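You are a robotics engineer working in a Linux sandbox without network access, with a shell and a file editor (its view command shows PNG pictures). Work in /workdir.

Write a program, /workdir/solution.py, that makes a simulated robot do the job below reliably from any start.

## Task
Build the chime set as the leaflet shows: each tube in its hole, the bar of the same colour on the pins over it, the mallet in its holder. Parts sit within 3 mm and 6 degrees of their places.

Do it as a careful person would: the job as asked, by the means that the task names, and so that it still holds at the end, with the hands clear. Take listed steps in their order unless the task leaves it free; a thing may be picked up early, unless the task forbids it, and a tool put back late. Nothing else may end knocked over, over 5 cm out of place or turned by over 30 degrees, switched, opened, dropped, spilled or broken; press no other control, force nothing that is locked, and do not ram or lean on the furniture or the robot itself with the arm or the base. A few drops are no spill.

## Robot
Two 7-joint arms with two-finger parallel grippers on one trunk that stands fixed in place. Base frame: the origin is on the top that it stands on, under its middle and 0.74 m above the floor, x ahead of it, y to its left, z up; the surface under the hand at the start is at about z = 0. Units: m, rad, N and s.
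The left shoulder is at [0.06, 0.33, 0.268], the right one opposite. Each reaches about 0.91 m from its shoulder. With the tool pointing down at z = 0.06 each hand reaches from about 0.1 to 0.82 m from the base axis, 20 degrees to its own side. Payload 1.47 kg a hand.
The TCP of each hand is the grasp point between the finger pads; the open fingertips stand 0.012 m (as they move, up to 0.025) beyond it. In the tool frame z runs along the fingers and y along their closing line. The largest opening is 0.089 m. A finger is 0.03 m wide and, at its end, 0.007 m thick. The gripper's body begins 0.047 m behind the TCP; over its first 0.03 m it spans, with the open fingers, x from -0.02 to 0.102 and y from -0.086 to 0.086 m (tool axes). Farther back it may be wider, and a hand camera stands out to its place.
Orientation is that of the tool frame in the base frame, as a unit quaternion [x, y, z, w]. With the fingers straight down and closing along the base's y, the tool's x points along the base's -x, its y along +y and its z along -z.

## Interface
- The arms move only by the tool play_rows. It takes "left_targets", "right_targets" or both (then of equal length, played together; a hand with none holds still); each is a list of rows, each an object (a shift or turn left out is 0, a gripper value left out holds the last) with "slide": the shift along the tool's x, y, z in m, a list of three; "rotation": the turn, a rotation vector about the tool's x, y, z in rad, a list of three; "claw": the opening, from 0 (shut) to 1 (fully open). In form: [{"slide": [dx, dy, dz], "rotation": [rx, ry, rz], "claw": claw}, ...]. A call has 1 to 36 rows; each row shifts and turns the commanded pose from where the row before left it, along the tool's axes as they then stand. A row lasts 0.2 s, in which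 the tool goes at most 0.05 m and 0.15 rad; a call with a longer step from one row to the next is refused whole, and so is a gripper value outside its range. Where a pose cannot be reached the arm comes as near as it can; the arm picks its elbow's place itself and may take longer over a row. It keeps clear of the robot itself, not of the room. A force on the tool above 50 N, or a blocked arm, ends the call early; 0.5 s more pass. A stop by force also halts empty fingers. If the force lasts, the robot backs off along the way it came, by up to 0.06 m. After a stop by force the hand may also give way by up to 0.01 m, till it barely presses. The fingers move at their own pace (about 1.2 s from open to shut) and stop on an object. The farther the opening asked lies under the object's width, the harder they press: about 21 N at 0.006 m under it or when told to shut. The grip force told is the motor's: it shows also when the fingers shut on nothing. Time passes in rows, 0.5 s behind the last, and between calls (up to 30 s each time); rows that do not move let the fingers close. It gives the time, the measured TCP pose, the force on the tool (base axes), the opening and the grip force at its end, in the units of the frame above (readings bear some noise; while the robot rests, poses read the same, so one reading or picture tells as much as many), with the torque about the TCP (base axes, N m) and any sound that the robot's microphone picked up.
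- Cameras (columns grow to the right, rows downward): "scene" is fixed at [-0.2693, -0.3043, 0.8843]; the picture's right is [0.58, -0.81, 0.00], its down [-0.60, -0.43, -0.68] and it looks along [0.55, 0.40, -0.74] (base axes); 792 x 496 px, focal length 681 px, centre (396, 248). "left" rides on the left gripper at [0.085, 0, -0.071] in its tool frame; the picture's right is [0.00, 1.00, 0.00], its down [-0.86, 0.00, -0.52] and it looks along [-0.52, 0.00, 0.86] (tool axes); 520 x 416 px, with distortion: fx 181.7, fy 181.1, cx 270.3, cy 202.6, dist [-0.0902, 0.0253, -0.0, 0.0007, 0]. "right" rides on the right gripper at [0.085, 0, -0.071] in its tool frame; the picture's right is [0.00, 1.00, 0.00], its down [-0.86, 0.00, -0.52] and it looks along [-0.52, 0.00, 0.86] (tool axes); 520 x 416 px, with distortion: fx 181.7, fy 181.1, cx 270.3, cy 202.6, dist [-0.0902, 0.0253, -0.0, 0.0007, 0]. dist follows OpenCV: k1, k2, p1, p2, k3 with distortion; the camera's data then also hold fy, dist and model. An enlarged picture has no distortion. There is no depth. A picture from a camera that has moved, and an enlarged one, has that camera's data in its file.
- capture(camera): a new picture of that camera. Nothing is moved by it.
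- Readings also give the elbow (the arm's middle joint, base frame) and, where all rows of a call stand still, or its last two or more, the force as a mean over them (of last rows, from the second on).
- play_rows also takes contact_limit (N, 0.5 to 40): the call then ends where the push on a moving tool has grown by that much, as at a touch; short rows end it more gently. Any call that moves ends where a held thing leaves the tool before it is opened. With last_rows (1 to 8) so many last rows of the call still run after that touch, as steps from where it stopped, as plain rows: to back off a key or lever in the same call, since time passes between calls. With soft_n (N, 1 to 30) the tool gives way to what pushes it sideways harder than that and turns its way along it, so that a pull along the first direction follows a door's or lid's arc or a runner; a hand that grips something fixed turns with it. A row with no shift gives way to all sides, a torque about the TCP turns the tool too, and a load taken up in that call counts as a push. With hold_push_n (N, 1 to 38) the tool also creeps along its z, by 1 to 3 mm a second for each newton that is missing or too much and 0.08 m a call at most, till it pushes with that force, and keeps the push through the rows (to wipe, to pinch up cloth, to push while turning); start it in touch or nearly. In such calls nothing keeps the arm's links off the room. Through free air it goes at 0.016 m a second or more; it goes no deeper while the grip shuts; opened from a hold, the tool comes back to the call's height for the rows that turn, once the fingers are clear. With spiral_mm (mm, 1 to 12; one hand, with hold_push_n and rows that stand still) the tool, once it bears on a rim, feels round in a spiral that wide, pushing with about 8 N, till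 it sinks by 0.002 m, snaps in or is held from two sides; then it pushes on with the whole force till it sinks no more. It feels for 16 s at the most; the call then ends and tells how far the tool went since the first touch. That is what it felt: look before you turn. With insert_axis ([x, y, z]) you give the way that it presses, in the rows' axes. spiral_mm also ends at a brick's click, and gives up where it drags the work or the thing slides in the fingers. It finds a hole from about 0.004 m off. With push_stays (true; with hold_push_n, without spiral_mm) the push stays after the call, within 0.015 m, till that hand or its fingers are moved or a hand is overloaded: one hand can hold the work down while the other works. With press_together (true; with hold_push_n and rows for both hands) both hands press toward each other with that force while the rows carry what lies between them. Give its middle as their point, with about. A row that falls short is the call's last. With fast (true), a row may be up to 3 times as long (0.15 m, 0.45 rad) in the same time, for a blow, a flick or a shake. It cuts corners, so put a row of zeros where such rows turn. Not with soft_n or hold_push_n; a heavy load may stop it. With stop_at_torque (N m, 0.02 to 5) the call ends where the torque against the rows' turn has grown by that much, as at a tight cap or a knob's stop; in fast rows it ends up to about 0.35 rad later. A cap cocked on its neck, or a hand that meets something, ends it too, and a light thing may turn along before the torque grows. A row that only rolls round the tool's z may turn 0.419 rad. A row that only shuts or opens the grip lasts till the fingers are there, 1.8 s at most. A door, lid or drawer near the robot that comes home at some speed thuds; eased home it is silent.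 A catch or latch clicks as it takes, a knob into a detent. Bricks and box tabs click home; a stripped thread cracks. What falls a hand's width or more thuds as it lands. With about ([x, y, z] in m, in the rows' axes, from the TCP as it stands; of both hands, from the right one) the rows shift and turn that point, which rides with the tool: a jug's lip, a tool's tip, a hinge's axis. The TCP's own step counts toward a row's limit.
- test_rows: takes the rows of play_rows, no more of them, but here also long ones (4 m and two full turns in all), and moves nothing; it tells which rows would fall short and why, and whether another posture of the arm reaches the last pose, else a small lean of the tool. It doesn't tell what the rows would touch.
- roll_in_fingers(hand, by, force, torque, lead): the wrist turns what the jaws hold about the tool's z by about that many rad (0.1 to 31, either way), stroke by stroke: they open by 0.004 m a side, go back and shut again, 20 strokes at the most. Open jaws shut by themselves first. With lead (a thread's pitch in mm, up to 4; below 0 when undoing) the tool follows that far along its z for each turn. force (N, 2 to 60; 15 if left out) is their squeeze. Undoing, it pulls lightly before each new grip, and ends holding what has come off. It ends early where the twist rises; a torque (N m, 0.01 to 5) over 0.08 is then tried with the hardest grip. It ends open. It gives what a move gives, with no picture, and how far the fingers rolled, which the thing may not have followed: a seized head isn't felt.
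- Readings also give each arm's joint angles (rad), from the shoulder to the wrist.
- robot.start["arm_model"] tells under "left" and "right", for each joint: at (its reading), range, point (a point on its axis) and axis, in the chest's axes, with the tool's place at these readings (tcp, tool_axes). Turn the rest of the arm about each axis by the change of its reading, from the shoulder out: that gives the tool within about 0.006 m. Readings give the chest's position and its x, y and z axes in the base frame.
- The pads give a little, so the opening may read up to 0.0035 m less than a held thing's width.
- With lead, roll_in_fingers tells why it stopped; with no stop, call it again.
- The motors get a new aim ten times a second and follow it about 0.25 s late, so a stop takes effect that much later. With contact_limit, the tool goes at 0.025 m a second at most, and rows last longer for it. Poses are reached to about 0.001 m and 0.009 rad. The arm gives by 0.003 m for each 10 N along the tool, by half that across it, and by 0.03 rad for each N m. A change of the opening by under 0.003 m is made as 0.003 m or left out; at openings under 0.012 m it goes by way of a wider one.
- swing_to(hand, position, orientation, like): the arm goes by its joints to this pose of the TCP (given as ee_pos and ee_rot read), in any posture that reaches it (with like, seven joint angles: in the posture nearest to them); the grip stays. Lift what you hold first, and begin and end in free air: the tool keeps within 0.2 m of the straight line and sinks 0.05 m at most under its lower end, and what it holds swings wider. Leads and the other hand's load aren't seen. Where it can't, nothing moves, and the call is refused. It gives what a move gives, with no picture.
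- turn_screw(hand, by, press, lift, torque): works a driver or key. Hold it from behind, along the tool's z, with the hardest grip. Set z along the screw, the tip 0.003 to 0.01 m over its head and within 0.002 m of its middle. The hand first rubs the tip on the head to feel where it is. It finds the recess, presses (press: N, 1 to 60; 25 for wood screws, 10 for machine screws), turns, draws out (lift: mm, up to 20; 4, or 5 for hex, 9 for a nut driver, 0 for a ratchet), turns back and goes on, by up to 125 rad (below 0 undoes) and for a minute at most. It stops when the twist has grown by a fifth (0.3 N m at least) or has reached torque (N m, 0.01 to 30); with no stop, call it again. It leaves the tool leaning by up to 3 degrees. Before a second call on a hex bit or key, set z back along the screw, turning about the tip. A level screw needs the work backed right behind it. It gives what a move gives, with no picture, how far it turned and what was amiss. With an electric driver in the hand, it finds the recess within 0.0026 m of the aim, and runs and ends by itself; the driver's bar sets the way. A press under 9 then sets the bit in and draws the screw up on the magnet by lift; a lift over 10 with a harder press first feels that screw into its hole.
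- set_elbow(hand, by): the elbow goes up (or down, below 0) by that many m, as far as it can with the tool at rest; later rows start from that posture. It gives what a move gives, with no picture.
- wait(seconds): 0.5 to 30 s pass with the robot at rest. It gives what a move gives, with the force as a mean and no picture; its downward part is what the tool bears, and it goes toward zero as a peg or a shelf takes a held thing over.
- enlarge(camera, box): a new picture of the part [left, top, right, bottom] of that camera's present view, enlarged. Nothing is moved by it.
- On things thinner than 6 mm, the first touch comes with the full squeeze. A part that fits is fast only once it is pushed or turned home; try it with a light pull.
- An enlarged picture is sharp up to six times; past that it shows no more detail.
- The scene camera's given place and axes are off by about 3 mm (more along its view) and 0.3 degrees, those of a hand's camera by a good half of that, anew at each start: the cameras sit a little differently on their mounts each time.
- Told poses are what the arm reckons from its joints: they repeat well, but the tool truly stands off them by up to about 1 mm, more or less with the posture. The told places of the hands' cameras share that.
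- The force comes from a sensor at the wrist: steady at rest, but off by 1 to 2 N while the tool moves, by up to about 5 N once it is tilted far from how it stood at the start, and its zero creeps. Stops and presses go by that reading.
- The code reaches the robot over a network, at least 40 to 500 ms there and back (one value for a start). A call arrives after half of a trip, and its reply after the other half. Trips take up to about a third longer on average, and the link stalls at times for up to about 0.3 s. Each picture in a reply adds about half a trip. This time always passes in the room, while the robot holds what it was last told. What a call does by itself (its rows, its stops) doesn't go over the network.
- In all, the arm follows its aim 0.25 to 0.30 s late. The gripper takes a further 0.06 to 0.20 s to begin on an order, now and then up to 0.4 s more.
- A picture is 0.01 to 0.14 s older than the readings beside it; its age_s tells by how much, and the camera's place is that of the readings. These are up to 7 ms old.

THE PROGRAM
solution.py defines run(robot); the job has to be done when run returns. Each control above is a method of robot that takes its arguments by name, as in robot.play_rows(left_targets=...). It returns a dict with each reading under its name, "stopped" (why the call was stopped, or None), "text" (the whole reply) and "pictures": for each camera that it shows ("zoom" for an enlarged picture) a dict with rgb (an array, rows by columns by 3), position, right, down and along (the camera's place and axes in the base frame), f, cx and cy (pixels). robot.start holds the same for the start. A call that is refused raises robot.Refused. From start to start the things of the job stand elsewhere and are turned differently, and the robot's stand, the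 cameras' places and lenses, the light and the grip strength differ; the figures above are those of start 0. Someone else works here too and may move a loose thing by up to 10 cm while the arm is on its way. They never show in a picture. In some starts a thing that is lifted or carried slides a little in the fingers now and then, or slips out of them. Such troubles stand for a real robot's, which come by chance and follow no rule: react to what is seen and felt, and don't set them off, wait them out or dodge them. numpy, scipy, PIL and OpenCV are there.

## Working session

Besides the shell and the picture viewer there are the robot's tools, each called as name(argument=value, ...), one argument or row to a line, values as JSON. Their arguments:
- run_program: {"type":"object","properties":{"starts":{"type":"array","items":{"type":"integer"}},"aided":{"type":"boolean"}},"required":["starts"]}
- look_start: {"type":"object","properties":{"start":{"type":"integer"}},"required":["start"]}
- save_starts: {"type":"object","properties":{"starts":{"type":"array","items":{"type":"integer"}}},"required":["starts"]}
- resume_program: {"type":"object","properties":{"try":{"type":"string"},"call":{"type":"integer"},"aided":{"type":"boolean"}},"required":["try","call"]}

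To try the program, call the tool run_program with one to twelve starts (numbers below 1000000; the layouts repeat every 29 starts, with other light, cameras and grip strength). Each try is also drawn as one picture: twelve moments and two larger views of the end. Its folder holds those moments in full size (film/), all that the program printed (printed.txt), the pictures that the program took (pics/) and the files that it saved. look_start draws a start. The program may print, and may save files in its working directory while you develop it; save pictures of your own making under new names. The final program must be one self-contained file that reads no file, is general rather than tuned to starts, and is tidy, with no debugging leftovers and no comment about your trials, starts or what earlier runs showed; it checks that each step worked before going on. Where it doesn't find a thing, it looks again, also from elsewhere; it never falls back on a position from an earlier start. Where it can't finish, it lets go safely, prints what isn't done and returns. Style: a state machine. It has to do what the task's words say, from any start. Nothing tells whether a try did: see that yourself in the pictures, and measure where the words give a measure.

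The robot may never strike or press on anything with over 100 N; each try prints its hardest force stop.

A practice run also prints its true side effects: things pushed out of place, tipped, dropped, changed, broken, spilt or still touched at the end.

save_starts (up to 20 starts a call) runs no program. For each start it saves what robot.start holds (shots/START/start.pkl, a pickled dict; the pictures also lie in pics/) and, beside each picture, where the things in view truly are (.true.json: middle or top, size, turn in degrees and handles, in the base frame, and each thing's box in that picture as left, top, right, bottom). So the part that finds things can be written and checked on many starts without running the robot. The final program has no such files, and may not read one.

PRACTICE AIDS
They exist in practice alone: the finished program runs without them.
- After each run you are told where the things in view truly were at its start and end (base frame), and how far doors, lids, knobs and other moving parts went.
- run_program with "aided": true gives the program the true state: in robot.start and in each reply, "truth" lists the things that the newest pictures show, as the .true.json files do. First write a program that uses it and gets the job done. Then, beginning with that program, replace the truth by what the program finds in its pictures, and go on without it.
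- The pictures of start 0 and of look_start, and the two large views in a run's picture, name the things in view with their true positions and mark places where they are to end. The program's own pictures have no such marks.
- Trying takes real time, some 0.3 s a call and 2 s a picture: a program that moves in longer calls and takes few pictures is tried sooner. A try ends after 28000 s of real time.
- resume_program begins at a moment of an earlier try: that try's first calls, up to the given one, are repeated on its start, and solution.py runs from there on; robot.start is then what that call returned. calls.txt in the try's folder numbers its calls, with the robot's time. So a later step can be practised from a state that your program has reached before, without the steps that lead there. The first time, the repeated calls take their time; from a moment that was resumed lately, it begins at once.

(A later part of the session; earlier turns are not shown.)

```bash
cd /workdir; wc runs/010_start0/log.txt; head -130 runs/010_start0/log.txt | cut -c1-210
```

```text
   5379  212251 1029499 runs/010_start0/log.txt
[    0     0] FIND_FRAME 
[    2     2]     play left n4  -> [280.2  76.6 359.7] [ 0.1 -0.1 -0. ] gap44.0 F[0.2 0.  0.1] q[ 0.9 -0.5 -0.   2.1 -0.   1.5 -2.3] 
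[    3     3]     play right n4  -> [ 279.8 -265.4  360.1] [-0.1 -0.2  0. ] gap44.0 F[-0.1  0.1  0.4] q[ 1.2 -1.  -0.4  2.3 -0.4  1.8 -2.3] 
[    4     4]     play left n1  -> [280.1  76.6 360.4] [0.1 0.1 0. ] gap44.0 F[-0.1 -0.1 -0.1] q[ 0.9 -0.5 -0.   2.1  0.   1.5 -2.3] 
[   10     4]     fit v0 frame q0.99 n282 [288.1 189.2  85.9] z[-0.  -0.  57.3] yaw0.2 
[   10     4]     fit v0 leaflet q0.95 n61 [402.1 179.9  -0.8] z[-0.1 -0.1 57.3] yaw1.1 
[   10     4]     fit v1 leaflet q0.90 n48 [390.8 178.1  -0.3] z[-0.1 -0.  57.3] yaw2.5 
[   11     4]     fit v- leaflet q0.82 n91 [403.2 182.7   0.3] z[-0.1 -0.2 57.3] yaw0.6 
[   11     4] SURVEY 
[   20    18]     play right n38  -> [ 280.1 -479.2  339.8] [90.  -0.   0.5] gap44.0 F[-0.7 -0.2 -0.1] q[-0.5 -0.7 -0.1  2.3 -0.   1.5  1. ] 
[   24    23]     play left n19  -> [287.9 189.7 199.5] [90.  -0.2  0.2] gap44.0 F[-0.3 -0.2  0.1] q[ 0.4 -0.7  0.1  2.7  0.1  1.1 -1.1] 
[   25    23]     fit v2 frame q0.98 n150 [284.  191.9  83.9] z[-0.   0.2 57.3] yaw0.2 d[-4.1  2.7 -2.6]
[   27    26]     play left n8  -> [288.6 188.6 200.4] [135.2   0.    0.1] gap44.0 F[-0.3 -0.3  0. ] q[ 0.3 -0.7  0.3  2.7  0.2  1.1 -0.4] 
[   28    26]     fit v3 frame q0.99 n242 [282.1 190.2  84.1] z[ 0.   0.  57.3] yaw0.2 d[-6.1  1.  -2.4]
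[   30    30]     play left n8  -> [288.1 189.3 200.4] [-179.7    0.2    0.1] gap44.0 F[-0.2 -0.1  0.1] q[ 0.1 -0.8  0.4  2.7  0.3  1.2  0.3] 
[   32    30]     fit v4 frame q0.99 n200 [281.7 187.6  84.1] z[ 0.1  0.  57.3] yaw0.2 d[-6.5 -1.6 -2.4]
[   35    35]     play left n15  -> [275.4 457.4 329.6] [-179.8   -0.2   -0. ] gap44.0 F[-0.2 -0.2  0. ] q[-0.1 -0.8 -0.3  2.4 -0.2  1.6 -0.3] 
[   36    35]     fit v5 red bar q0.95 n98 [284.  457.7  20.9] z[ 0.2  0.  57.3] yaw0.2 d[-63.5   0.3   3.9]
[   37    35]     fit v6 red bar q0.79 n98 [284.4 457.8  24.1] z[ 0.4  0.  57.3] yaw0.1 d[-63.1   0.4   7.1]
[   38    35]     fit v6 red bar q0.80 n98 [284.5 457.8  24.2] z[ 0.4  0.  57.3] yaw-179.9 
[   38    35]     fit v5 orange bar q0.53 n94 [283.4 367.3  18.9] z[ 0.1  0.  57.3] yaw0.1 d[-64.1  -0.5   1.9]
[   39    35]     fit v5 orange bar q0.56 n94 [283.6 367.3  18.9] z[ 0.1  0.  57.3] yaw0.1 
[   40    35]     fit v5 orange bar q0.58 n16 [263.1 310.6  17.1] z[ 0.   0.  57.3] yaw1.8 
[   41    35]     fit v5 orange bar q0.50 n73 [235.8 238.7  91.6] z[-0.   0.  57.3] yaw90.1 
[   41    35]     fit v5 orange bar q0.85 n31 [320.1 776.3   5.1] z[-0.   0.  57.3] yaw0.2 d[-70.   11.2   0.1]
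[   44    35]     fit v7 orange bar q0.86 n31 [318.9 776.3   5.1] z[ 0.   0.  57.3] yaw0.2 d[-71.1  11.2   0.1]
[   44    35]     fit v5 yellow bar q0.96 n92 [283.1 547.8  19.9] z[ 0.2 -0.  57.3] yaw0.2 d[52.   0.8  2.9]
[   45    35]     fit v8 yellow bar q0.80 n92 [281.9 548.3  18.1] z[ 0.3 -0.  57.3] yaw0.3 d[50.9  1.4  1.1]
[   46    35]     fit v8 yellow bar q0.82 n92 [282.  548.3  18.1] z[ 0.3 -0.  57.3] yaw-179.7 
[   46    35]     fit v5 green bar q0.62 n86 [283.8 412.5  18.9] z[ 0.1  0.  57.3] yaw0.2 d[-54.7  -3.1   1.9]
[   47    35]     fit v5 green bar q0.60 n86 [283.6 412.5  18.9] z[ 0.1 -0.  57.3] yaw0.2 
[   47    35]     fit v5 green bar q0.66 n86 [285.2 413.6  27. ] z[-0.   0.  57.3] yaw0.2 d[18.7 -3.2  0. ]
[   48    35]     fit v5 green bar q0.66 n86 [285.2 413.6  27. ] z[-0.   0.  57.3] yaw-179.8 
[   48    35]     fit v5 green bar q0.62 n86 [283.8 412.5  18.9] z[ 0.1  0.  57.3] yaw0.2 d[52.7 -0.1  1.9]
[   49    35]     fit v5 green bar q0.62 n86 [283.8 412.5  19. ] z[ 0.1  0.  57.3] yaw-179.9 
[   52    35]     fit v9 green bar q0.50 n86 [285.4 413.6  26.4] z[ 0.   0.  57.3] yaw0.1 d[18.9 -3.2 -0.6]
[   55    35]     fit v10 green bar q0.45 n86 [284.1 412.4  17.9] z[ 0.  -0.  57.3] yaw0.1 d[53.  -0.3  0.9]
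[   56    35]     fit v10 green bar q0.46 n86 [284.8 412.5  19. ] z[ 0.1  0.  57.3] yaw0.2 
[   58    35]     fit v5 blue bar q0.96 n84 [285.  501.9  27. ] z[-0.  -0.  57.3] yaw0.2 
[   60    35]     fit v12 blue bar q0.95 n84 [285.  502.   26.6] z[ 0.  -0.1 57.3] yaw0.2 
[   63    52]     play left n8  -> [274.8 588.2 300.2] [134.8   0.    0.1] gap44.0 F[-0.1 -0.2  0.2] q[ 0.1 -0.7 -0.7  2.3 -0.4  1.5 -1.2] 
[   64    52]     fit v13 green bar q0.86 n86 [285.2 410.4  17.6] z[ 0.  -0.  57.3] yaw0.1 d[-52.6  -1.4   0.6]
[   65    52]     fit v14 green bar q0.65 n86 [285.4 410.7  18. ] z[ 0.   0.  57.3] yaw0.1 d[-52.4  -1.1   1. ]
[   66    52]     fit v14 green bar q0.65 n86 [285.4 410.8  18.1] z[ 0.  -0.  57.3] yaw0.1 
[   72    59]     play left n21  -> [279.  479.7 339.4] [-89.8   0.3   0.3] gap44.0 F[-0.1  0.   0.1] q[-0.5 -0.7 -0.   2.3 -0.   1.5  1. ] 
[   77    66]     play right n30  -> [284.8 188.3 199.5] [-89.8  -0.    0.2] gap44.0 F[-0.4 -0.2  0.1] q[ 0.6  0.4  0.7  1.7 -0.3  1.1 -0.2] 
[   78    66]     fit v15 frame q0.97 n156 [282.4 191.   85.6] z[ 0.1 -0.2 57.3] yaw-0.1 d[-2.6  2.4 -0.9]
[   81    70]     play right n8  -> [285.6 189.1 200.8] [-134.9   -0.     0.1] gap44.0 F[-0.4 -0.2 -0.1] q[ 0.7  0.4  0.6  1.7 -0.2  1.1  0.5] 
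[   82    70]     fit v16 frame q0.98 n264 [284.3 192.1  85.4] z[ 0.1 -0.1 57.3] yaw-0.1 d[-0.7  3.5 -1.1]
[   85    73]     play right n8  -> [284.5 188.6 200.1] [-179.8   -0.     0.1] gap44.0 F[-0.5 -0.4 -0.8] q[ 0.8  0.4  0.5  1.7 -0.2  1.1  1.3] 
[   87    73]     fit v17 frame q0.98 n202 [286.4 191.7  85. ] z[ 0.  -0.1 57.3] yaw-0.1 d[ 1.4  3.1 -1.5]
[   91    77]     play right n14  -> [275.  -41.9 328.6] [179.8   0.2  -0.3] gap44.0 F[-0.5 -0.1  0.1] q[ 0.6 -0.4  0.3  2.2  0.1  1.4  0.8] 
[   93    77]     fit v19 mallet q0.91 n64 [ 339.2 -169.   176.4] z[-0.2  0.  57.3] yaw-0.1 d[ 0.1  0.8 -0.6]
[   93    77]     fit v18 red tube q0.85 n114 [207.4 -69.9  87.1] z[-0.2 -0.  57.3] yaw0.0 d[4.3 4.2 0.1]
[   94    77]     fit v20 red tube q0.88 n114 [207.5 -69.7  86.7] z[-0.1  0.  57.3] yaw0.0 d[ 4.5  4.5 -0.3]
[   94    77]     fit v18 orange tube q0.92 n77 [351.8 -26.1  78.4] z[-0.   0.1 57.3] yaw-0.0 d[-12.    3.2   0.4]
[   95    77]     fit v21 orange tube q0.93 n77 [352.  -25.9  78.5] z[-0.   0.1 57.3] yaw-0.0 d[-11.9   3.4   0.5]
[   96    77]     fit v18 yellow tube q0.80 n98 [ 278.2 -125.6   69.2] z[-0.1  0.1 57.3] yaw0.0 d[-7.7 -5.5 -0.8]
[   97    77]     fit v22 yellow tube q0.93 n98 [ 278.8 -124.8   70.4] z[-0.  -0.1 57.3] yaw0.0 d[-7.1 -4.7  0.4]
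[   97    77]     fit v18 green tube q0.61 n98 [166.9 -11.7  47.4] z[-0.   0.  57.3] yaw-0.0 d[ 7.8 -0.2 -0.6]
[   97    77]     fit v18 green tube q0.47 n59 [147.8  -7.6  16. ] z[-55.2  14.9   4.2] yaw59.4 
[   99    77]     fit v23 green tube q0.64 n98 [167.4 -11.5  47. ] z[-0.3  0.1 57.3] yaw-0.0 d[ 8.3 -0.1 -1. ]
[  100    77]     fit v18 blue tube q0.87 n55 [ 439.1 -123.6   15.5] z[ 56.  -11.    5.1] yaw60.5 
[  102    77]     fit v24 blue tube q0.78 n55 [ 439.3 -123.5   15. ] z[ 56.  -11.3   5. ] yaw-11.2 
[  102    77] CHOOSE 
[  104    77]   plan orange tube right seat at[352.  -25.9  89.5] [-120    0    0] w30/42 c0.0 1.6s
[  104    77] APPROACH orange tube
[  107    87]     play right n15  -> [350.  -26.1 148.6] [-119.9   -0.3   -0.2] gap44.0 F[-0.4 -0.3 -0.2] q[ 0.7 -0.1  0.1  2.3  0.   0.9 -0.3] 
[  108    87]     fit v25 orange tube q0.95 n109 [351.8 -25.6  78.7] z[ 0.  -0.  57.3] yaw-0.0 d[-0.2  0.3  0.2]
[  108    87] GRASP orange tube
[  110    89]     play right n5 {'contact_limit': 6} -> [352.4 -25.5 124.9] [-119.9    0.2   -0. ] gap44.0 F[-0.8 -0.5 -0.4] q[ 0.7 -0.   0.1  2.4  0.   0.8 -0.2] 
[  112    92]     play right n7 {'contact_limit': 6} -> [352.  -26.   93.9] [-119.9    0.2   -0. ] gap44.0 F[-0.4 -0.4 -0.3] q[ 0.7  0.1  0.1  2.4 -0.   0.7 -0.2] 
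[  113    93]     play right n1 {'contact_limit': 6} -> [351.4 -25.1  89.5] [-119.9   -0.1   -0.2] gap44.0 F[-0.7 -0.2 -0.4] q[ 0.7  0.1  0.1  2.4 -0.   0.7 -0.2] 
[  114    94]     play right n1  -> [351.7 -25.4  89.7] [-119.9   -0.1   -0.2] gap30.4 F[-0.5  0.   0.1] q[ 0.7  0.1  0.1  2.4 -0.   0.7 -0.2] 
[  116    96]     play right n4  -> [351.6 -25.8 127.5] [-120.3   -0.     0.3] gap30.4 F[-0.5 -0.3 -0.6] q[ 0.7 -0.   0.2  2.4 -0.   0.8 -0.2] 
[  116    96] CARRY orange tube
[  121   100]     play right n15  -> [284.8 234.7 179.4] [180.   -0.   -0.1] gap30.4 F[-0.7  0.  -0.5] q[ 1.   0.5  0.3  1.5 -0.1  1.1  1.3] 
[  121   100] ALIGN orange tube
[  122   101]     play right n1  -> [284.4 234.9 179.2] [-179.9    0.    -0.1] gap30.4 F[-0.7 -0.1 -0.1] q[ 1.   0.5  0.3  1.5 -0.1  1.1  1.3] 
[  124   101]     fit v26 orange tube q0.84 n102 [282.8 236.3 167.7] z[-0.5  1.6 57.3] yaw-59.9 d[-1.6  1.4 -0.6]
[  124   101]     fit v26 frame q0.96 n73 [284.9 189.2  86.2] z[ 0.   0.  57.3] yaw-0.1 d[ 0.2 -0.1 -0.3]
[  124   101] LOWER orange tube
[  124   101]   goal seat [286.6 232.5 113.6] [179.9  -0.5  -1.7] rise 66 held [-1.6 -1.4 11.5] z[ -0.5  -1.7 -57.3] yaw60.0
[  126   102]     play right n1  -> [286.2 231.6 180.3] [179.7  -0.5  -1.6] gap30.4 F[-0.5 -0.1 -0.2] q[ 1.   0.5  0.3  1.5 -0.1  1.1  1.3] 
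[  128   104]     play right n3 {'contact_limit': 6} -> [286.9 232.2 171.7] [179.7  -0.5  -1.6] gap30.4 F[-0.7 -0.4 -0.2] q[ 1.   0.5  0.3  1.5 -0.1  1.1  1.3] 
[  129   105]     play right n1 {'contact_limit': 6} -> [287.2 232.9 169.7] [-179.9   -0.5   -1.6] gap30.4 F[-0.4 -0.7 -0.2] q[ 1.   0.5  0.3  1.5 -0.1  1.1  1.3] 
[  130   106]     play right n1 {'contact_limit': 6} -> [286.5 232.4 168.3] [-179.9   -0.7   -1.9] gap30.4 F[-0.6 -0.8 -0.6] q[ 1.   0.5  0.3  1.6 -0.1  1.1  1.3] 
[  131   107]     play right n1 {'contact_limit': 6} -> [286.5 232.4 165.1] [179.7  -0.3  -1.6] gap30.4 F[-0.9 -0.7 -0.6] q[ 1.   0.5  0.3  1.6 -0.1  1.1  1.3] 
[  137   112]     play right n22 {'contact_limit': 7} -> [286.6 233.3 112.8] [179.7  -0.3  -1.6] gap30.4 F[-0.3 -1.5 -0.3] q[ 1.   0.6  0.3  1.6 -0.2  1.   1.3] 
[  138   112]     fit v27 orange tube q0.65 n66 [284.9 235.1 101.5] z[-0.3  0.1 57.3] yaw-60.4 d[-0.1  0.1  0.2]
[  139   112] RELEASE orange tube
[  141   114]     play right n1  -> [286.5 233.3 112.5] [179.7  -0.3  -1.6] gap38.4 F[-0.3 -0.4 -0.2] q[ 1.   0.6  0.3  1.6 -0.2  0.9  1.3] 
[  143   116]     play right n6  -> [286.1 231.6 172.1] [179.7  -0.3  -1.7] gap38.4 F[-0.9 -0.5 -0.6] q[ 1.   0.5  0.3  1.6 -0.1  1.1  1.3] 
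[  144   116]     fit v28 orange tube q0.50 n60 [284.3 234.4  97.6] z[-0.2 -0.  57.3] yaw-60.1 d[-0.6  0.1 -0.6]
[  144   116]     fit v28 orange tube q0.45 n77 [284.5 234.4  97.9] z[-0.6 -0.  57.3] yaw-60.1 d[-0.5  0.1 -0.3]
[  144   116] RECOVER orange tube
[  147   120]     play right n10  -> [275.6 168.6 330.1] [179.9  -0.1  -0.2] gap38.4 F[-1.  -0.3 -0.1] q[ 0.9  0.2  0.3  1.5 -0.1  1.4  1.2] 
[  148   120]     fit v29 orange tube q0.63 n44 [346.3 375.2  27.6] z[13.3 55.7  2.8] yaw-12.7 
[  149   120]     fit v29 orange tube q0.87 n37 [216.  365.8  27.4] z[-57.   -5.1   2.8] yaw5.0 
[  151   120]     fit v30 orange tube q0.67 n37 [215.9 365.6  27.4] z[-57.   -5.1   2.9] yaw5.1 
[  151   120] CHOOSE orange tube
[  156   128]     play right n24  -> [ 279.  -478.4  341.4] [90.2  0.2 -0.2] gap38.4 F[-0.4 -0.4 -0.3] q[ 0.2 -0.9 -0.5  2.3 -0.4  1.6  1.5] 
[  157   128]   plan green tube left seat at[167.4 -11.5  57.9] [105   0   0] w30/42 c0.0 6.3s
[  157   128] APPROACH green tube
[  162   136]     play left n30  -> [167.1 -12.9 119.9] [105.2   0.2   0. ] gap41.3 F[ 0.  -0.3  0. ] q[ 0.6 -0.3  0.7  2.6  0.3  0.8 -0.2] 
[  163   136]     fit v31 green tube q0.88 n97 [167.9 -12.1  48. ] z[-0.2  0.2 57.3] yaw-0.1 d[ 0.4 -0.6  1. ]
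[  163   136] GRASP green tube
[  165   138]     play left n6 {'contact_limit': 6} -> [167.3 -12.   93.8] [104.8   0.2   0. ] gap41.3 F[-0.4 -0.1 -0.3] q[ 0.5 -0.2  0.8  2.6  0.2  0.7 -0.2] 
[  166   140]     play left n7 {'contact_limit': 6} -> [168.8 -11.9  63.8] [104.7   0.7  -0.1] gap41.3 F[-0.5 -0.3 -0.1] q[ 0.5 -0.1  0.8  2.6  0.1  0.5 -0.1] 
[  167   141]     play left n1 {'contact_limit': 6} -> [167.4 -12.2  58.6] [104.7   0.1  -0.5] gap41.3 F[-0.2 -0.1 -0.6] q[ 0.5 -0.   0.8  2.6  0.   0.5 -0.1] 
[  168   143]     play left n1  -> [167.4 -12.1  58.5] [104.7   0.1  -0.5] gap30.0 F[-0.2 -0.2  0. ] q[ 0.5 -0.   0.8  2.6  0.   0.5 -0.1] 
[  170   144]     play left n4  -> [168.  -11.6  97.5] [105.2   0.2   0. ] gap30.0 F[-0.2 -0.3 -0.5] q[ 0.5 -0.2  0.7  2.6  0.2  0.7 -0.2] 
[  170   144] CARRY green tube
[  178   149]     play left n17  -> [284.5 143.5 160.6] [179.7   0.3  -0.1] gap30.0 F[-0.3 -0.3 -0.1] q[ 0.2 -0.6  0.5  2.7  0.4  1.   0.4] 
[  178   149] ALIGN green tube
[  179   150]     play left n1  -> [285.4 144.4 161.7] [-179.8   -0.1    0.3] gap30.0 F[-0.2  0.  -0.4] q[ 0.2 -0.6  0.5  2.7  0.4  1.   0.4] 
[  181   150]     fit v32 green tube q0.79 n89 [286.3 145.  151.5] z[-0.2  0.8 57.3] yaw75.2 d[1.  0.7 0.8]
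[  181   150]     fit v32 green tube q0.80 n88 [286.3 145.  151.5] z[-0.2  0.8 57.3] yaw75.2 
[  181   150]     fit v32 frame q0.95 n76 [285.  188.6  86.3] z[ 0.  -0.  57.3] yaw0.0 d[ 0.1 -0.6  0.1]
[  181   150] LOWER green tube
[  181   150]   goal seat [284.1 142.8 112.5] [-180.    -0.3   -0.5] rise 48 held [ 0.9 -0.7 10.2] z[ -0.3  -0.5 -57.3] yaw-75.0
[  183   152]     play left n1  -> [283.7 142.8 160.4] [179.8  -0.3  -0.7] gap30.0 F[-0.6 -0.1 -0.7] q[ 0.2 -0.6  0.5  2.7  0.3  1.   0.4] 
[  186   153]     play left n3 {'contact_limit': 6} -> [283.8 143.  153.1] [179.9  -0.3  -0.5] gap30.0 F[-0.4 -0.1 -0.3] q[ 0.2 -0.6  0.5  2.7  0.4  1.   0.4] 
[  187   154]     play left n1 {'contact_limit': 6} -> [284.2 142.6 150.5] [-179.5   -0.3   -0.3] gap30.0 F[-0.3 -0.2 -0.3] q[ 0.2 -0.6  0.5  2.7  0.4  1.   0.4] 
[  189   155]     play left n1 {'contact_limit': 6} -> [285.4 143.  148.7] [179.9  -0.3  -0.3] gap30.0 F[-0.4 -0.3 -0.3] q[ 0.2 -0.6  0.5  2.7  0.4  1.   0.4] 
[  190   156]     play left n1 {'contact_limit': 6} -> [283.4 143.  146.3] [179.9  -0.3  -0.3] gap30.0 F[-0.3 -0.2 -0.4] q[ 0.2 -0.6  0.5  2.8  0.4  0.9  0.4] 
[  195   160]     play left n17 {'contact_limit': 7} -> [283.3 143.2 111.8] [179.9  -0.   -0.8] gap30.0 F[-0.3 -0.2 -0.4] q[ 0.1 -0.5  0.6  2.8  0.4  0.8  0.4] 
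[  197   160]     fit v33 green tube q0.76 n65 [284.1 144.1 101.2] z[-0.1 -0.3 57.3] yaw74.9 d[-0.2  0.1 -0.4]
[  197   160]     fit v33 green tube q0.76 n65 [284.3 144.2 101.5] z[-0.3 -0.3 57.3] yaw74.9 
[  197   160] RELEASE green tube
```

View /workdir/runs/010_start0/film.png

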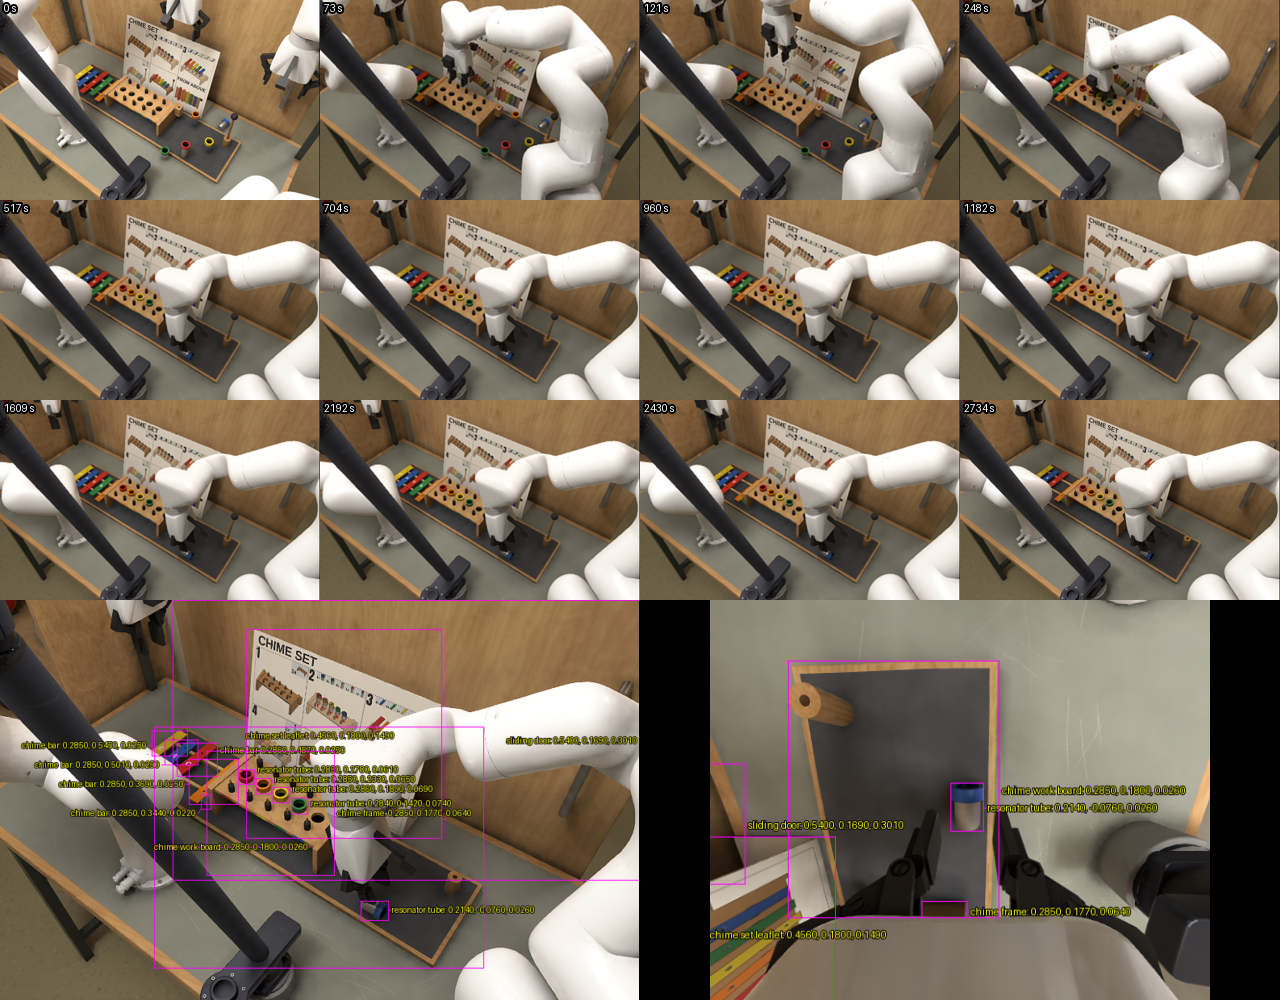

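```bash
cd /workdir && grep -v "    play\|    fit\|NOT ALLOWED" runs/010_start0/log.txt | sed -n '18,140p' | cut -c1-170 | awk '!/^\[.*\] (GRASP|CARRY|LOWER|APPROACH)/' | head -70; grep -c "NOT ALLOWED" runs/010_start0/log.txt; grep "NOT ALLOWED" runs/010_start0/log.txt | sed -n '1p;2p;3p;500p;1500p' | cut -c1-400
```

```text
[  178   149] ALIGN green tube
[  181   150]   goal seat [284.1 142.8 112.5] [-180.    -0.3   -0.5] rise 48 held [ 0.9 -0.7 10.2] z[ -0.3  -0.5 -57.3] yaw-75.0
[  197   160] RELEASE green tube
[  203   167]     elbow [ 0.1 -0.6  0.5  2.7  0.4  1.   0.4] -> [ 0.7 -0.6  0.   2.7 -0.   1.   0.7] [ 0.2  0.  -0.4]
[  204   167] CHOOSE green tube
[  210   172]   plan red tube right seat at[207.5 -69.7  97.6] [-120    0    0] w30/42 c0.0 6.2s
[  231   193] ALIGN red tube
[  235   194]   goal seat [284.6 277.6 112.9] [180.    0.1  -1.1] rise 75 held [-0.  -1.4 10.5] z[  0.1  -1.1 -57.3] yaw60.0
[  253   206] RELEASE red tube
[  259   210] CHOOSE red tube
[  274   210]   plan yellow tube right seat at[ 278.8 -124.8   81.4] [-165    0    0] w30/42 c0.0 14.7s
[  293   237] ALIGN yellow tube
[  295   238]   goal seat [285.5 187.6 115.1] [180.   -0.2  -1.4] rise 56 held [-0.7 -1.4 10.7] z[ -0.2  -1.4 -57.3] yaw15.0
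[  308   248] RELEASE yellow tube
[  314   252] CHOOSE yellow tube
[  324   261]   plan orange tube left lay down at[249.4 368.6  38.5] [-85   0  -3] w66/78 c1.3 9.4s
[  327   266] RECOVER orange tube
[  337   272] CHOOSE orange tube
[  351   279]   NO PLAN orange tube [285.5 233.2  86.3] z[  0.3  -0.1 -57.3] yaw180.0 13.8s
[  361   279]   plan blue tube right lay down at[ 432.7 -122.1   31.4] [-11  -5   0] w30/42 c0.2 9.5s
[  367   298] RECOVER blue tube
[  374   303] CHOOSE blue tube
[  385   303]   NO PLAN orange tube [285.5 233.2  86.3] z[  0.3  -0.1 -57.3] yaw180.0 10.6s
[  402   316]   plan blue tube right lay down at[ 432.6 -122.3   32. ] [-12  -5   0] w30/42 c0.2 17.4s
[  412   328] RECOVER blue tube
[  421   334] CHOOSE blue tube
[  433   334]   NO PLAN orange tube [285.5 233.2  86.3] z[  0.3  -0.1 -57.3] yaw180.0 12.0s
[  451   347]   plan blue tube right lay down at[ 432.7 -122.1   32.2] [-12  -5   0] w30/42 c0.2 17.9s
[  463   358] RECOVER blue tube
[  474   364] CHOOSE blue tube
[  487   364]   NO PLAN orange tube [285.5 233.2  86.3] z[  0.3  -0.1 -57.3] yaw180.0 13.0s
[  508   377]   plan blue tube right lay down at[ 430.3 -121.7   32. ] [168  20   0] w30/42 c1.2 20.6s
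[  549   408] ALIGN blue tube
[  552   409]   goal lay down [214.9 -88.   40.6] [89.8 18.5 -0. ] rise 16 held [ 4.1  0.6 14.4] z[55.7 -0.2 13.3] yaw-180.0
[  565   417] RELEASE blue tube
[  574   422]     elbow [ 2.7 -1.2 -1.4  2.4 -1.1  1.7 -2.7] -> [ 2.6 -0.6 -1.4  2.5 -0.7  1.2 -3. ] [-1.2 -0.2 -0.8]
[  575   422] CHOOSE blue tube
[  581   422]   NO TRAVEL right [213.7 -68.9  95.6] [90 19  0] [ 2.6 -0.6 -1.4  2.5 -0.7  1.2 -3. ] -> [ 280.  -478.5  340. ] [90  0  0]
[  590   422]   NO TRAVEL right [213.7 -68.9  95.6] [90 19  0] [ 2.6 -0.6 -1.4  2.5 -0.7  1.2 -3. ] -> [ 280.  -478.5  340. ] [90  0  0]
[  593   422]   NO TRAVEL right [213.7 -68.9  95.6] [90 19  0] [ 2.6 -0.6 -1.4  2.5 -0.7  1.2 -3. ] -> [ 280.  -478.5  340. ] [90  0  0]
[  598   422]   NO TRAVEL right [213.7 -68.9  95.6] [90 19  0] [ 2.6 -0.6 -1.4  2.5 -0.7  1.2 -3. ] -> [ 280.  -478.5  340. ] [90  0  0]
[  604   422]   NO TRAVEL right [213.7 -68.9  95.6] [90 19  0] [ 2.6 -0.6 -1.4  2.5 -0.7  1.2 -3. ] -> [ 280.  -478.5  340. ] [90  0  0]
[  607   422]   NO TRAVEL right [213.7 -68.9  95.6] [90 19  0] [ 2.6 -0.6 -1.4  2.5 -0.7  1.2 -3. ] -> [ 280.  -478.5  340. ] [90  0  0]
[  611   422]   NO TRAVEL right [213.7 -68.9  95.6] [90 19  0] [ 2.6 -0.6 -1.4  2.5 -0.7  1.2 -3. ] -> [ 280.  -478.5  340. ] [90  0  0]
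[  616   422]   NO TRAVEL right [213.7 -68.9  95.6] [90 19  0] [ 2.6 -0.6 -1.4  2.5 -0.7  1.2 -3. ] -> [ 280.  -478.5  340. ] [90  0  0]
[  621   422]   NO TRAVEL right [213.7 -68.9  95.6] [90 19  0] [ 2.6 -0.6 -1.4  2.5 -0.7  1.2 -3. ] -> [ 280.  -478.5  340. ] [90  0  0]
[  625   422]   NO TRAVEL right [213.7 -68.9  95.6] [90 19  0] [ 2.6 -0.6 -1.4  2.5 -0.7  1.2 -3. ] -> [ 280.  -478.5  340. ] [90  0  0]
[  630   422]   NO TRAVEL right [213.7 -68.9  95.6] [90 19  0] [ 2.6 -0.6 -1.4  2.5 -0.7  1.2 -3. ] -> [ 280.  -478.5  340. ] [90  0  0]
[  634   422]   NO TRAVEL right [213.7 -68.9  95.6] [90 19  0] [ 2.6 -0.6 -1.4  2.5 -0.7  1.2 -3. ] -> [ 280.  -478.5  340. ] [90  0  0]
[  637   422]   NO TRAVEL right [213.7 -68.9  95.6] [90 19  0] [ 2.6 -0.6 -1.4  2.5 -0.7  1.2 -3. ] -> [ 280.  -478.5  340. ] [90  0  0]
[  642   422]   NO TRAVEL right [213.7 -68.9  95.6] [90 19  0] [ 2.6 -0.6 -1.4  2.5 -0.7  1.2 -3. ] -> [ 280.  -478.5  340. ] [90  0  0]
[  646   422]   NO TRAVEL right [213.7 -68.9  95.6] [90 19  0] [ 2.6 -0.6 -1.4  2.5 -0.7  1.2 -3. ] -> [ 280.  -478.5  340. ] [90  0  0]
[  649   422]   NO TRAVEL right [213.7 -68.9  95.6] [90 19  0] [ 2.6 -0.6 -1.4  2.5 -0.7  1.2 -3. ] -> [ 280.  -478.5  340. ] [90  0  0]
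[  652   422]   NO TRAVEL right [213.7 -68.9  95.6] [90 19  0] [ 2.6 -0.6 -1.4  2.5 -0.7  1.2 -3. ] -> [ 280.  -478.5  340. ] [90  0  0]
[  657   422]   NO TRAVEL right [213.7 -68.9  95.6] [90 19  0] [ 2.6 -0.6 -1.4  2.5 -0.7  1.2 -3. ] -> [ 280.  -478.5  340. ] [90  0  0]
[  659   422]   NO TRAVEL right [213.7 -68.9  95.6] [90 19  0] [ 2.6 -0.6 -1.4  2.5 -0.7  1.2 -3. ] -> [ 280.  -478.5  340. ] [90  0  0]
[  663   422]   NO TRAVEL right [213.7 -68.9  95.6] [90 19  0] [ 2.6 -0.6 -1.4  2.5 -0.7  1.2 -3. ] -> [ 280.  -478.5  340. ] [90  0  0]
[  667   422]   NO TRAVEL right [213.7 -68.9  95.6] [90 19  0] [ 2.6 -0.6 -1.4  2.5 -0.7  1.2 -3. ] -> [ 280.  -478.5  340. ] [90  0  0]
[  670   422]   NO TRAVEL right [213.7 -68.9  95.6] [90 19  0] [ 2.6 -0.6 -1.4  2.5 -0.7  1.2 -3. ] -> [ 280.  -478.5  340. ] [90  0  0]
[  673   422]   NO TRAVEL right [213.7 -68.9  95.6] [90 19  0] [ 2.6 -0.6 -1.4  2.5 -0.7  1.2 -3. ] -> [ 280.  -478.5  340. ] [90  0  0]
[  676   422]   NO TRAVEL right [213.7 -68.9  95.6] [90 19  0] [ 2.6 -0.6 -1.4  2.5 -0.7  1.2 -3. ] -> [ 280.  -478.5  340. ] [90  0  0]
[  680   422]   NO TRAVEL right [213.7 -68.9  95.6] [90 19  0] [ 2.6 -0.6 -1.4  2.5 -0.7  1.2 -3. ] -> [ 280.  -478.5  340. ] [90  0  0]
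[  682   422]   NO TRAVEL right [213.7 -68.9  95.6] [90 19  0] [ 2.6 -0.6 -1.4  2.5 -0.7  1.2 -3. ] -> [ 280.  -478.5  340. ] [90  0  0]
[  684   422]   NO TRAVEL right [213.7 -68.9  95.6] [90 19  0] [ 2.6 -0.6 -1.4  2.5 -0.7  1.2 -3. ] -> [ 280.  -478.5  340. ] [90  0  0]
[  688   422]   NO TRAVEL right [213.7 -68.9  95.6] [90 19  0] [ 2.6 -0.6 -1.4  2.5 -0.7  1.2 -3. ] -> [ 280.  -478.5  340. ] [90  0  0]
[  692   422]   NO TRAVEL right [213.7 -68.9  95.6] [90 19  0] [ 2.6 -0.6 -1.4  2.5 -0.7  1.2 -3. ] -> [ 280.  -478.5  340. ] [90  0  0]
[  694   422]   NO TRAVEL right [213.7 -68.9  95.6] [90 19  0] [ 2.6 -0.6 -1.4  2.5 -0.7  1.2 -3. ] -> [ 280.  -478.5  340. ] [90  0  0]
[  697   422]   NO TRAVEL right [213.7 -68.9  95.6] [90 19  0] [ 2.6 -0.6 -1.4  2.5 -0.7  1.2 -3. ] -> [ 280.  -478.5  340. ] [90  0  0]
[  703   422]   NO TRAVEL right [213.7 -68.9  95.6] [90 19  0] [ 2.6 -0.6 -1.4  2.5 -0.7  1.2 -3. ] -> [ 280.  -478.5  340. ] [90  0  0]
[  707   422]   NO TRAVEL right [213.7 -68.9  95.6] [90 19  0] [ 2.6 -0.6 -1.4  2.5 -0.7  1.2 -3. ] -> [ 280.  -478.5  340. ] [90  0  0]
2378
[  347   279]     NOT ALLOWED right [200.  -83.8  77.3] [ 30 -60   0] right hand would fall short: row 10 (row 10: the arm would meet the robot's body; short by 0.004 m and 0.262 rad; another posture of the arm reaches the last pose)
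[  355   279]     NOT ALLOWED right [ 214.3 -112.    77.6] [-90  32   0] right hand would fall short: row 4, 5 (row 4: the arm would meet the robot's body; short by 0.023 m and 0.0 rad; another posture of the arm reaches the last pose)
[  357   279]     NOT ALLOWED right [ 214.3 -112.    77.6] [-90  32   0] right hand would fall short: row 6, 7 (row 6: the arm would meet the robot's body; short by 0.018 m and 0.0 rad; another posture of the arm reaches the last pose)
[ 2081   422]     NOT ALLOWED left [ 177.8 -110.6   77.6] [-180   32    0] left hand would fall short: row 3, 4, 5, 6, 7, 8 (row 3: the arm would meet the other arm; short by 0.159 m and 0.454 rad; another posture of the arm reaches the last pose)
[ 4692  1767]     NOT ALLOWED left [ 214.3 -125.4   76.7] [ 90 -35   0] left hand would fall short: row 3, 4, 5, 6, 7, 8 (row 3: the arm would meet the other arm; short by 0.251 m and 0.349 rad; no clear posture reaches the last pose from here)
```

```bash
cd /workdir && grep -v "NO TRAVEL\|NOT ALLOWED" runs/010_start0/log.txt > /tmp/l.txt; awk '/^\[  (36[1-7]|40[2-9]|41[0-2]|50[89]|5[1-7][0-9]) /' /tmp/l.txt | cut -c1-220 | grep -v "fit v.* q0.[0-4]" | head -60; echo; grep -n "plan green bar\|plan mallet\|plan .* bar" /tmp/l.txt | cut -c1-200
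```

```text
[  361   279]   plan blue tube right lay down at[ 432.7 -122.1   31.4] [-11  -5   0] w30/42 c0.2 9.5s
[  361   279] APPROACH blue tube
[  367   298]     play right n46  -> [ 425.9 -127.   338.6] [-15.5  -4.7  -0.5] gap42.0 F[-0.7 -0.7 -0.6] q[ 2.3 -1.1 -1.   1.9 -1.   1.9 -1.6] stopped in row 36 (right hand): the arm was blocked (forearm on something ou
[  367   298] RECOVER blue tube
[  402   316]   plan blue tube right lay down at[ 432.6 -122.3   32. ] [-12  -5   0] w30/42 c0.2 17.4s
[  402   316] APPROACH blue tube
[  412   328]     play right n46  -> [ 423.1 -138.9  339.4] [-21.8  -5.4  -0.2] gap42.0 F[-0.9 -0.9 -0.2] q[ 2.3 -1.1 -0.9  1.9 -1.   2.  -1.4] stopped in row 36 (right hand): the arm was blocked (forearm on something ou
[  412   328] RECOVER blue tube
[  508   377]   plan blue tube right lay down at[ 430.3 -121.7   32. ] [168  20   0] w30/42 c1.2 20.6s
[  508   377] APPROACH blue tube
[  515   387]     play right n24  -> [ 409.2 -117.3   88.1] [168.4  20.3   0.3] gap42.0 F[-0.8 -0.6 -0.8] q[ 1.5 -0.1 -0.9  2.6 -0.8  0.4  1.5] 
[  516   387]     fit v52 blue tube q0.65 n74 [ 437.7 -122.6   11.5] z[ 56.1 -11.5   2.6] yaw-11.9 d[-1.7  1.  -4.1]
[  516   387] GRASP blue tube
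[  519   390]     play right n6 {'contact_limit': 6} -> [ 418.5 -118.5   61.1] [168.4  17.7   0.1] gap42.0 F[-0.6 -0.5 -0.6] q[ 1.4  0.1 -0.9  2.6 -0.5  0.3  1.3] 
[  521   392]     play right n7 {'contact_limit': 6} -> [ 428.3 -120.2   32.3] [168.5  17.7  -0. ] gap42.0 F[-0.8 -0.7 -0.4] q[ 1.4  0.2 -0.8  2.6 -0.3  0.2  1.1] 
[  523   393]     play right n1 {'contact_limit': 6} -> [ 429.8 -120.1   28.1] [168.5  17.7  -0. ] gap42.0 F[-1.  -0.9 -0.8] q[ 1.3  0.3 -0.8  2.6 -0.3  0.1  1.1] 
[  525   394]     play right n1  -> [ 429.8 -120.3   28.5] [168.5  17.7  -0. ] gap30.0 F[-1.  -1.9  1.4] q[ 1.3  0.3 -0.8  2.6 -0.3  0.2  1.1] 
[  528   396]     play right n4  -> [ 419.9 -119.5   64.1] [168.6  17.3   0.1] gap30.0 F[-0.9 -0.8 -0.6] q[ 1.5  0.1 -0.9  2.6 -0.5  0.3  1.2] 
[  528   396] CARRY blue tube
[  549   408]     play right n48  -> [214.4 -86.7  60.1] [90.  19.9  0. ] gap30.0 F[-0.5 -0.7 -0.6] q[ 2.7 -1.2 -1.5  2.5 -1.2  1.7 -2.7] 
[  549   408] ALIGN blue tube
[  550   409]     play right n1  -> [214.1 -86.8  61.4] [89.9 19.9 -0. ] gap30.0 F[-0.7 -0.6 -0.4] q[ 2.7 -1.2 -1.5  2.5 -1.1  1.7 -2.7] 
[  552   409]     fit v53 blue tube q0.78 n88 [213.5 -95.5  49.3] z[  0.1 -56.9   6.5] yaw-89.9 d[-0.6  0.5  4.2]
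[  552   409]     fit v53 blue tube q0.78 n88 [213.5 -95.5  49.2] z[  0.1 -56.9   6.5] yaw-89.9 
[  552   409] LOWER blue tube
[  552   409]   goal lay down [214.9 -88.   40.6] [89.8 18.5 -0. ] rise 16 held [ 4.1  0.6 14.4] z[55.7 -0.2 13.3] yaw-180.0
[  555   411]     play right n1  -> [215.3 -88.   56.1] [89.8 18.9 -0.2] gap30.0 F[-0.6 -0.7 -0.6] q[ 2.7 -1.3 -1.5  2.5 -1.2  1.7 -2.7] 
[  557   412]     play right n3 {'contact_limit': 6} -> [215.2 -88.5  50. ] [90.  18.4  0.2] gap30.0 F[-0.6 -0.7 -1.1] q[ 2.7 -1.3 -1.5  2.5 -1.2  1.6 -2.7] 
[  558   413]     play right n2 {'contact_limit': 6} -> [214.6 -87.5  46.5] [89.5 18.4  0.1] gap30.0 F[-0.8 -0.4 -0.8] q[ 2.7 -1.3 -1.5  2.5 -1.2  1.6 -2.7] 
[  560   414]     play right n1 {'contact_limit': 6} -> [215.  -88.5  44.1] [90.  18.5  0.1] gap30.0 F[-0.5 -0.6 -0.6] q[ 2.7 -1.3 -1.5  2.5 -1.2  1.6 -2.7] 
[  562   415]     play right n1 {'contact_limit': 6} -> [215.1 -87.9  42.9] [90.  18.4  0.2] gap30.0 F[-0.2 -0.9 -0.5] q[ 2.7 -1.3 -1.5  2.5 -1.2  1.6 -2.7] 
[  565   417]     play right n4 {'contact_limit': 7} -> [215.1 -87.9  40.4] [90.  18.4  0. ] gap30.0 F[-0.3 -2.1  2.6] q[ 2.7 -1.3 -1.5  2.5 -1.2  1.6 -2.7] 
[  565   417] RELEASE blue tube
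[  569   418]     play right n1  -> [215.2 -88.   39.8] [90.  18.4  0. ] gap38.0 F[ 0.4 -0.8  0.8] q[ 2.7 -1.3 -1.5  2.5 -1.2  1.6 -2.7] 
[  572   420]     play right n6  -> [214.9 -68.7  96.4] [90.  18.3  0.1] gap38.0 F[-0.5 -0.8 -0.4] q[ 2.7 -1.2 -1.4  2.4 -1.1  1.7 -2.7] 
[  574   422]     elbow [ 2.7 -1.2 -1.4  2.4 -1.1  1.7 -2.7] -> [ 2.6 -0.6 -1.4  2.5 -0.7  1.2 -3. ] [-1.2 -0.2 -0.8]
[  575   422]     fit v54 blue tube q0.88 n74 [214.  -96.1  27.7] z[  0.2 -57.1   4.6] yaw-89.7 d[-0.3  0.3 -0.5]
[  575   422] CHOOSE blue tube

307:[ 6039  2272]   plan green bar left seat at[285.4 410.8  37.4] [-180    0    0] w26/33 c3.1 1.5s
313:[ 6043  2279]   plan green bar left seat at[284.9 413.7  44.3] [-180    0    0] w26/38 c0.6 1.3s
414:[ 6629  2384]   plan mallet left seat at[ 340.4 -166.8  186.9] [-120  -45    0] w24/36 c1.6 474.4s
```

```bash
cd /workdir && python3 dev/vw.py 10 5 6 7 9 23 26 27 28 32
```

```text
(no output)
```

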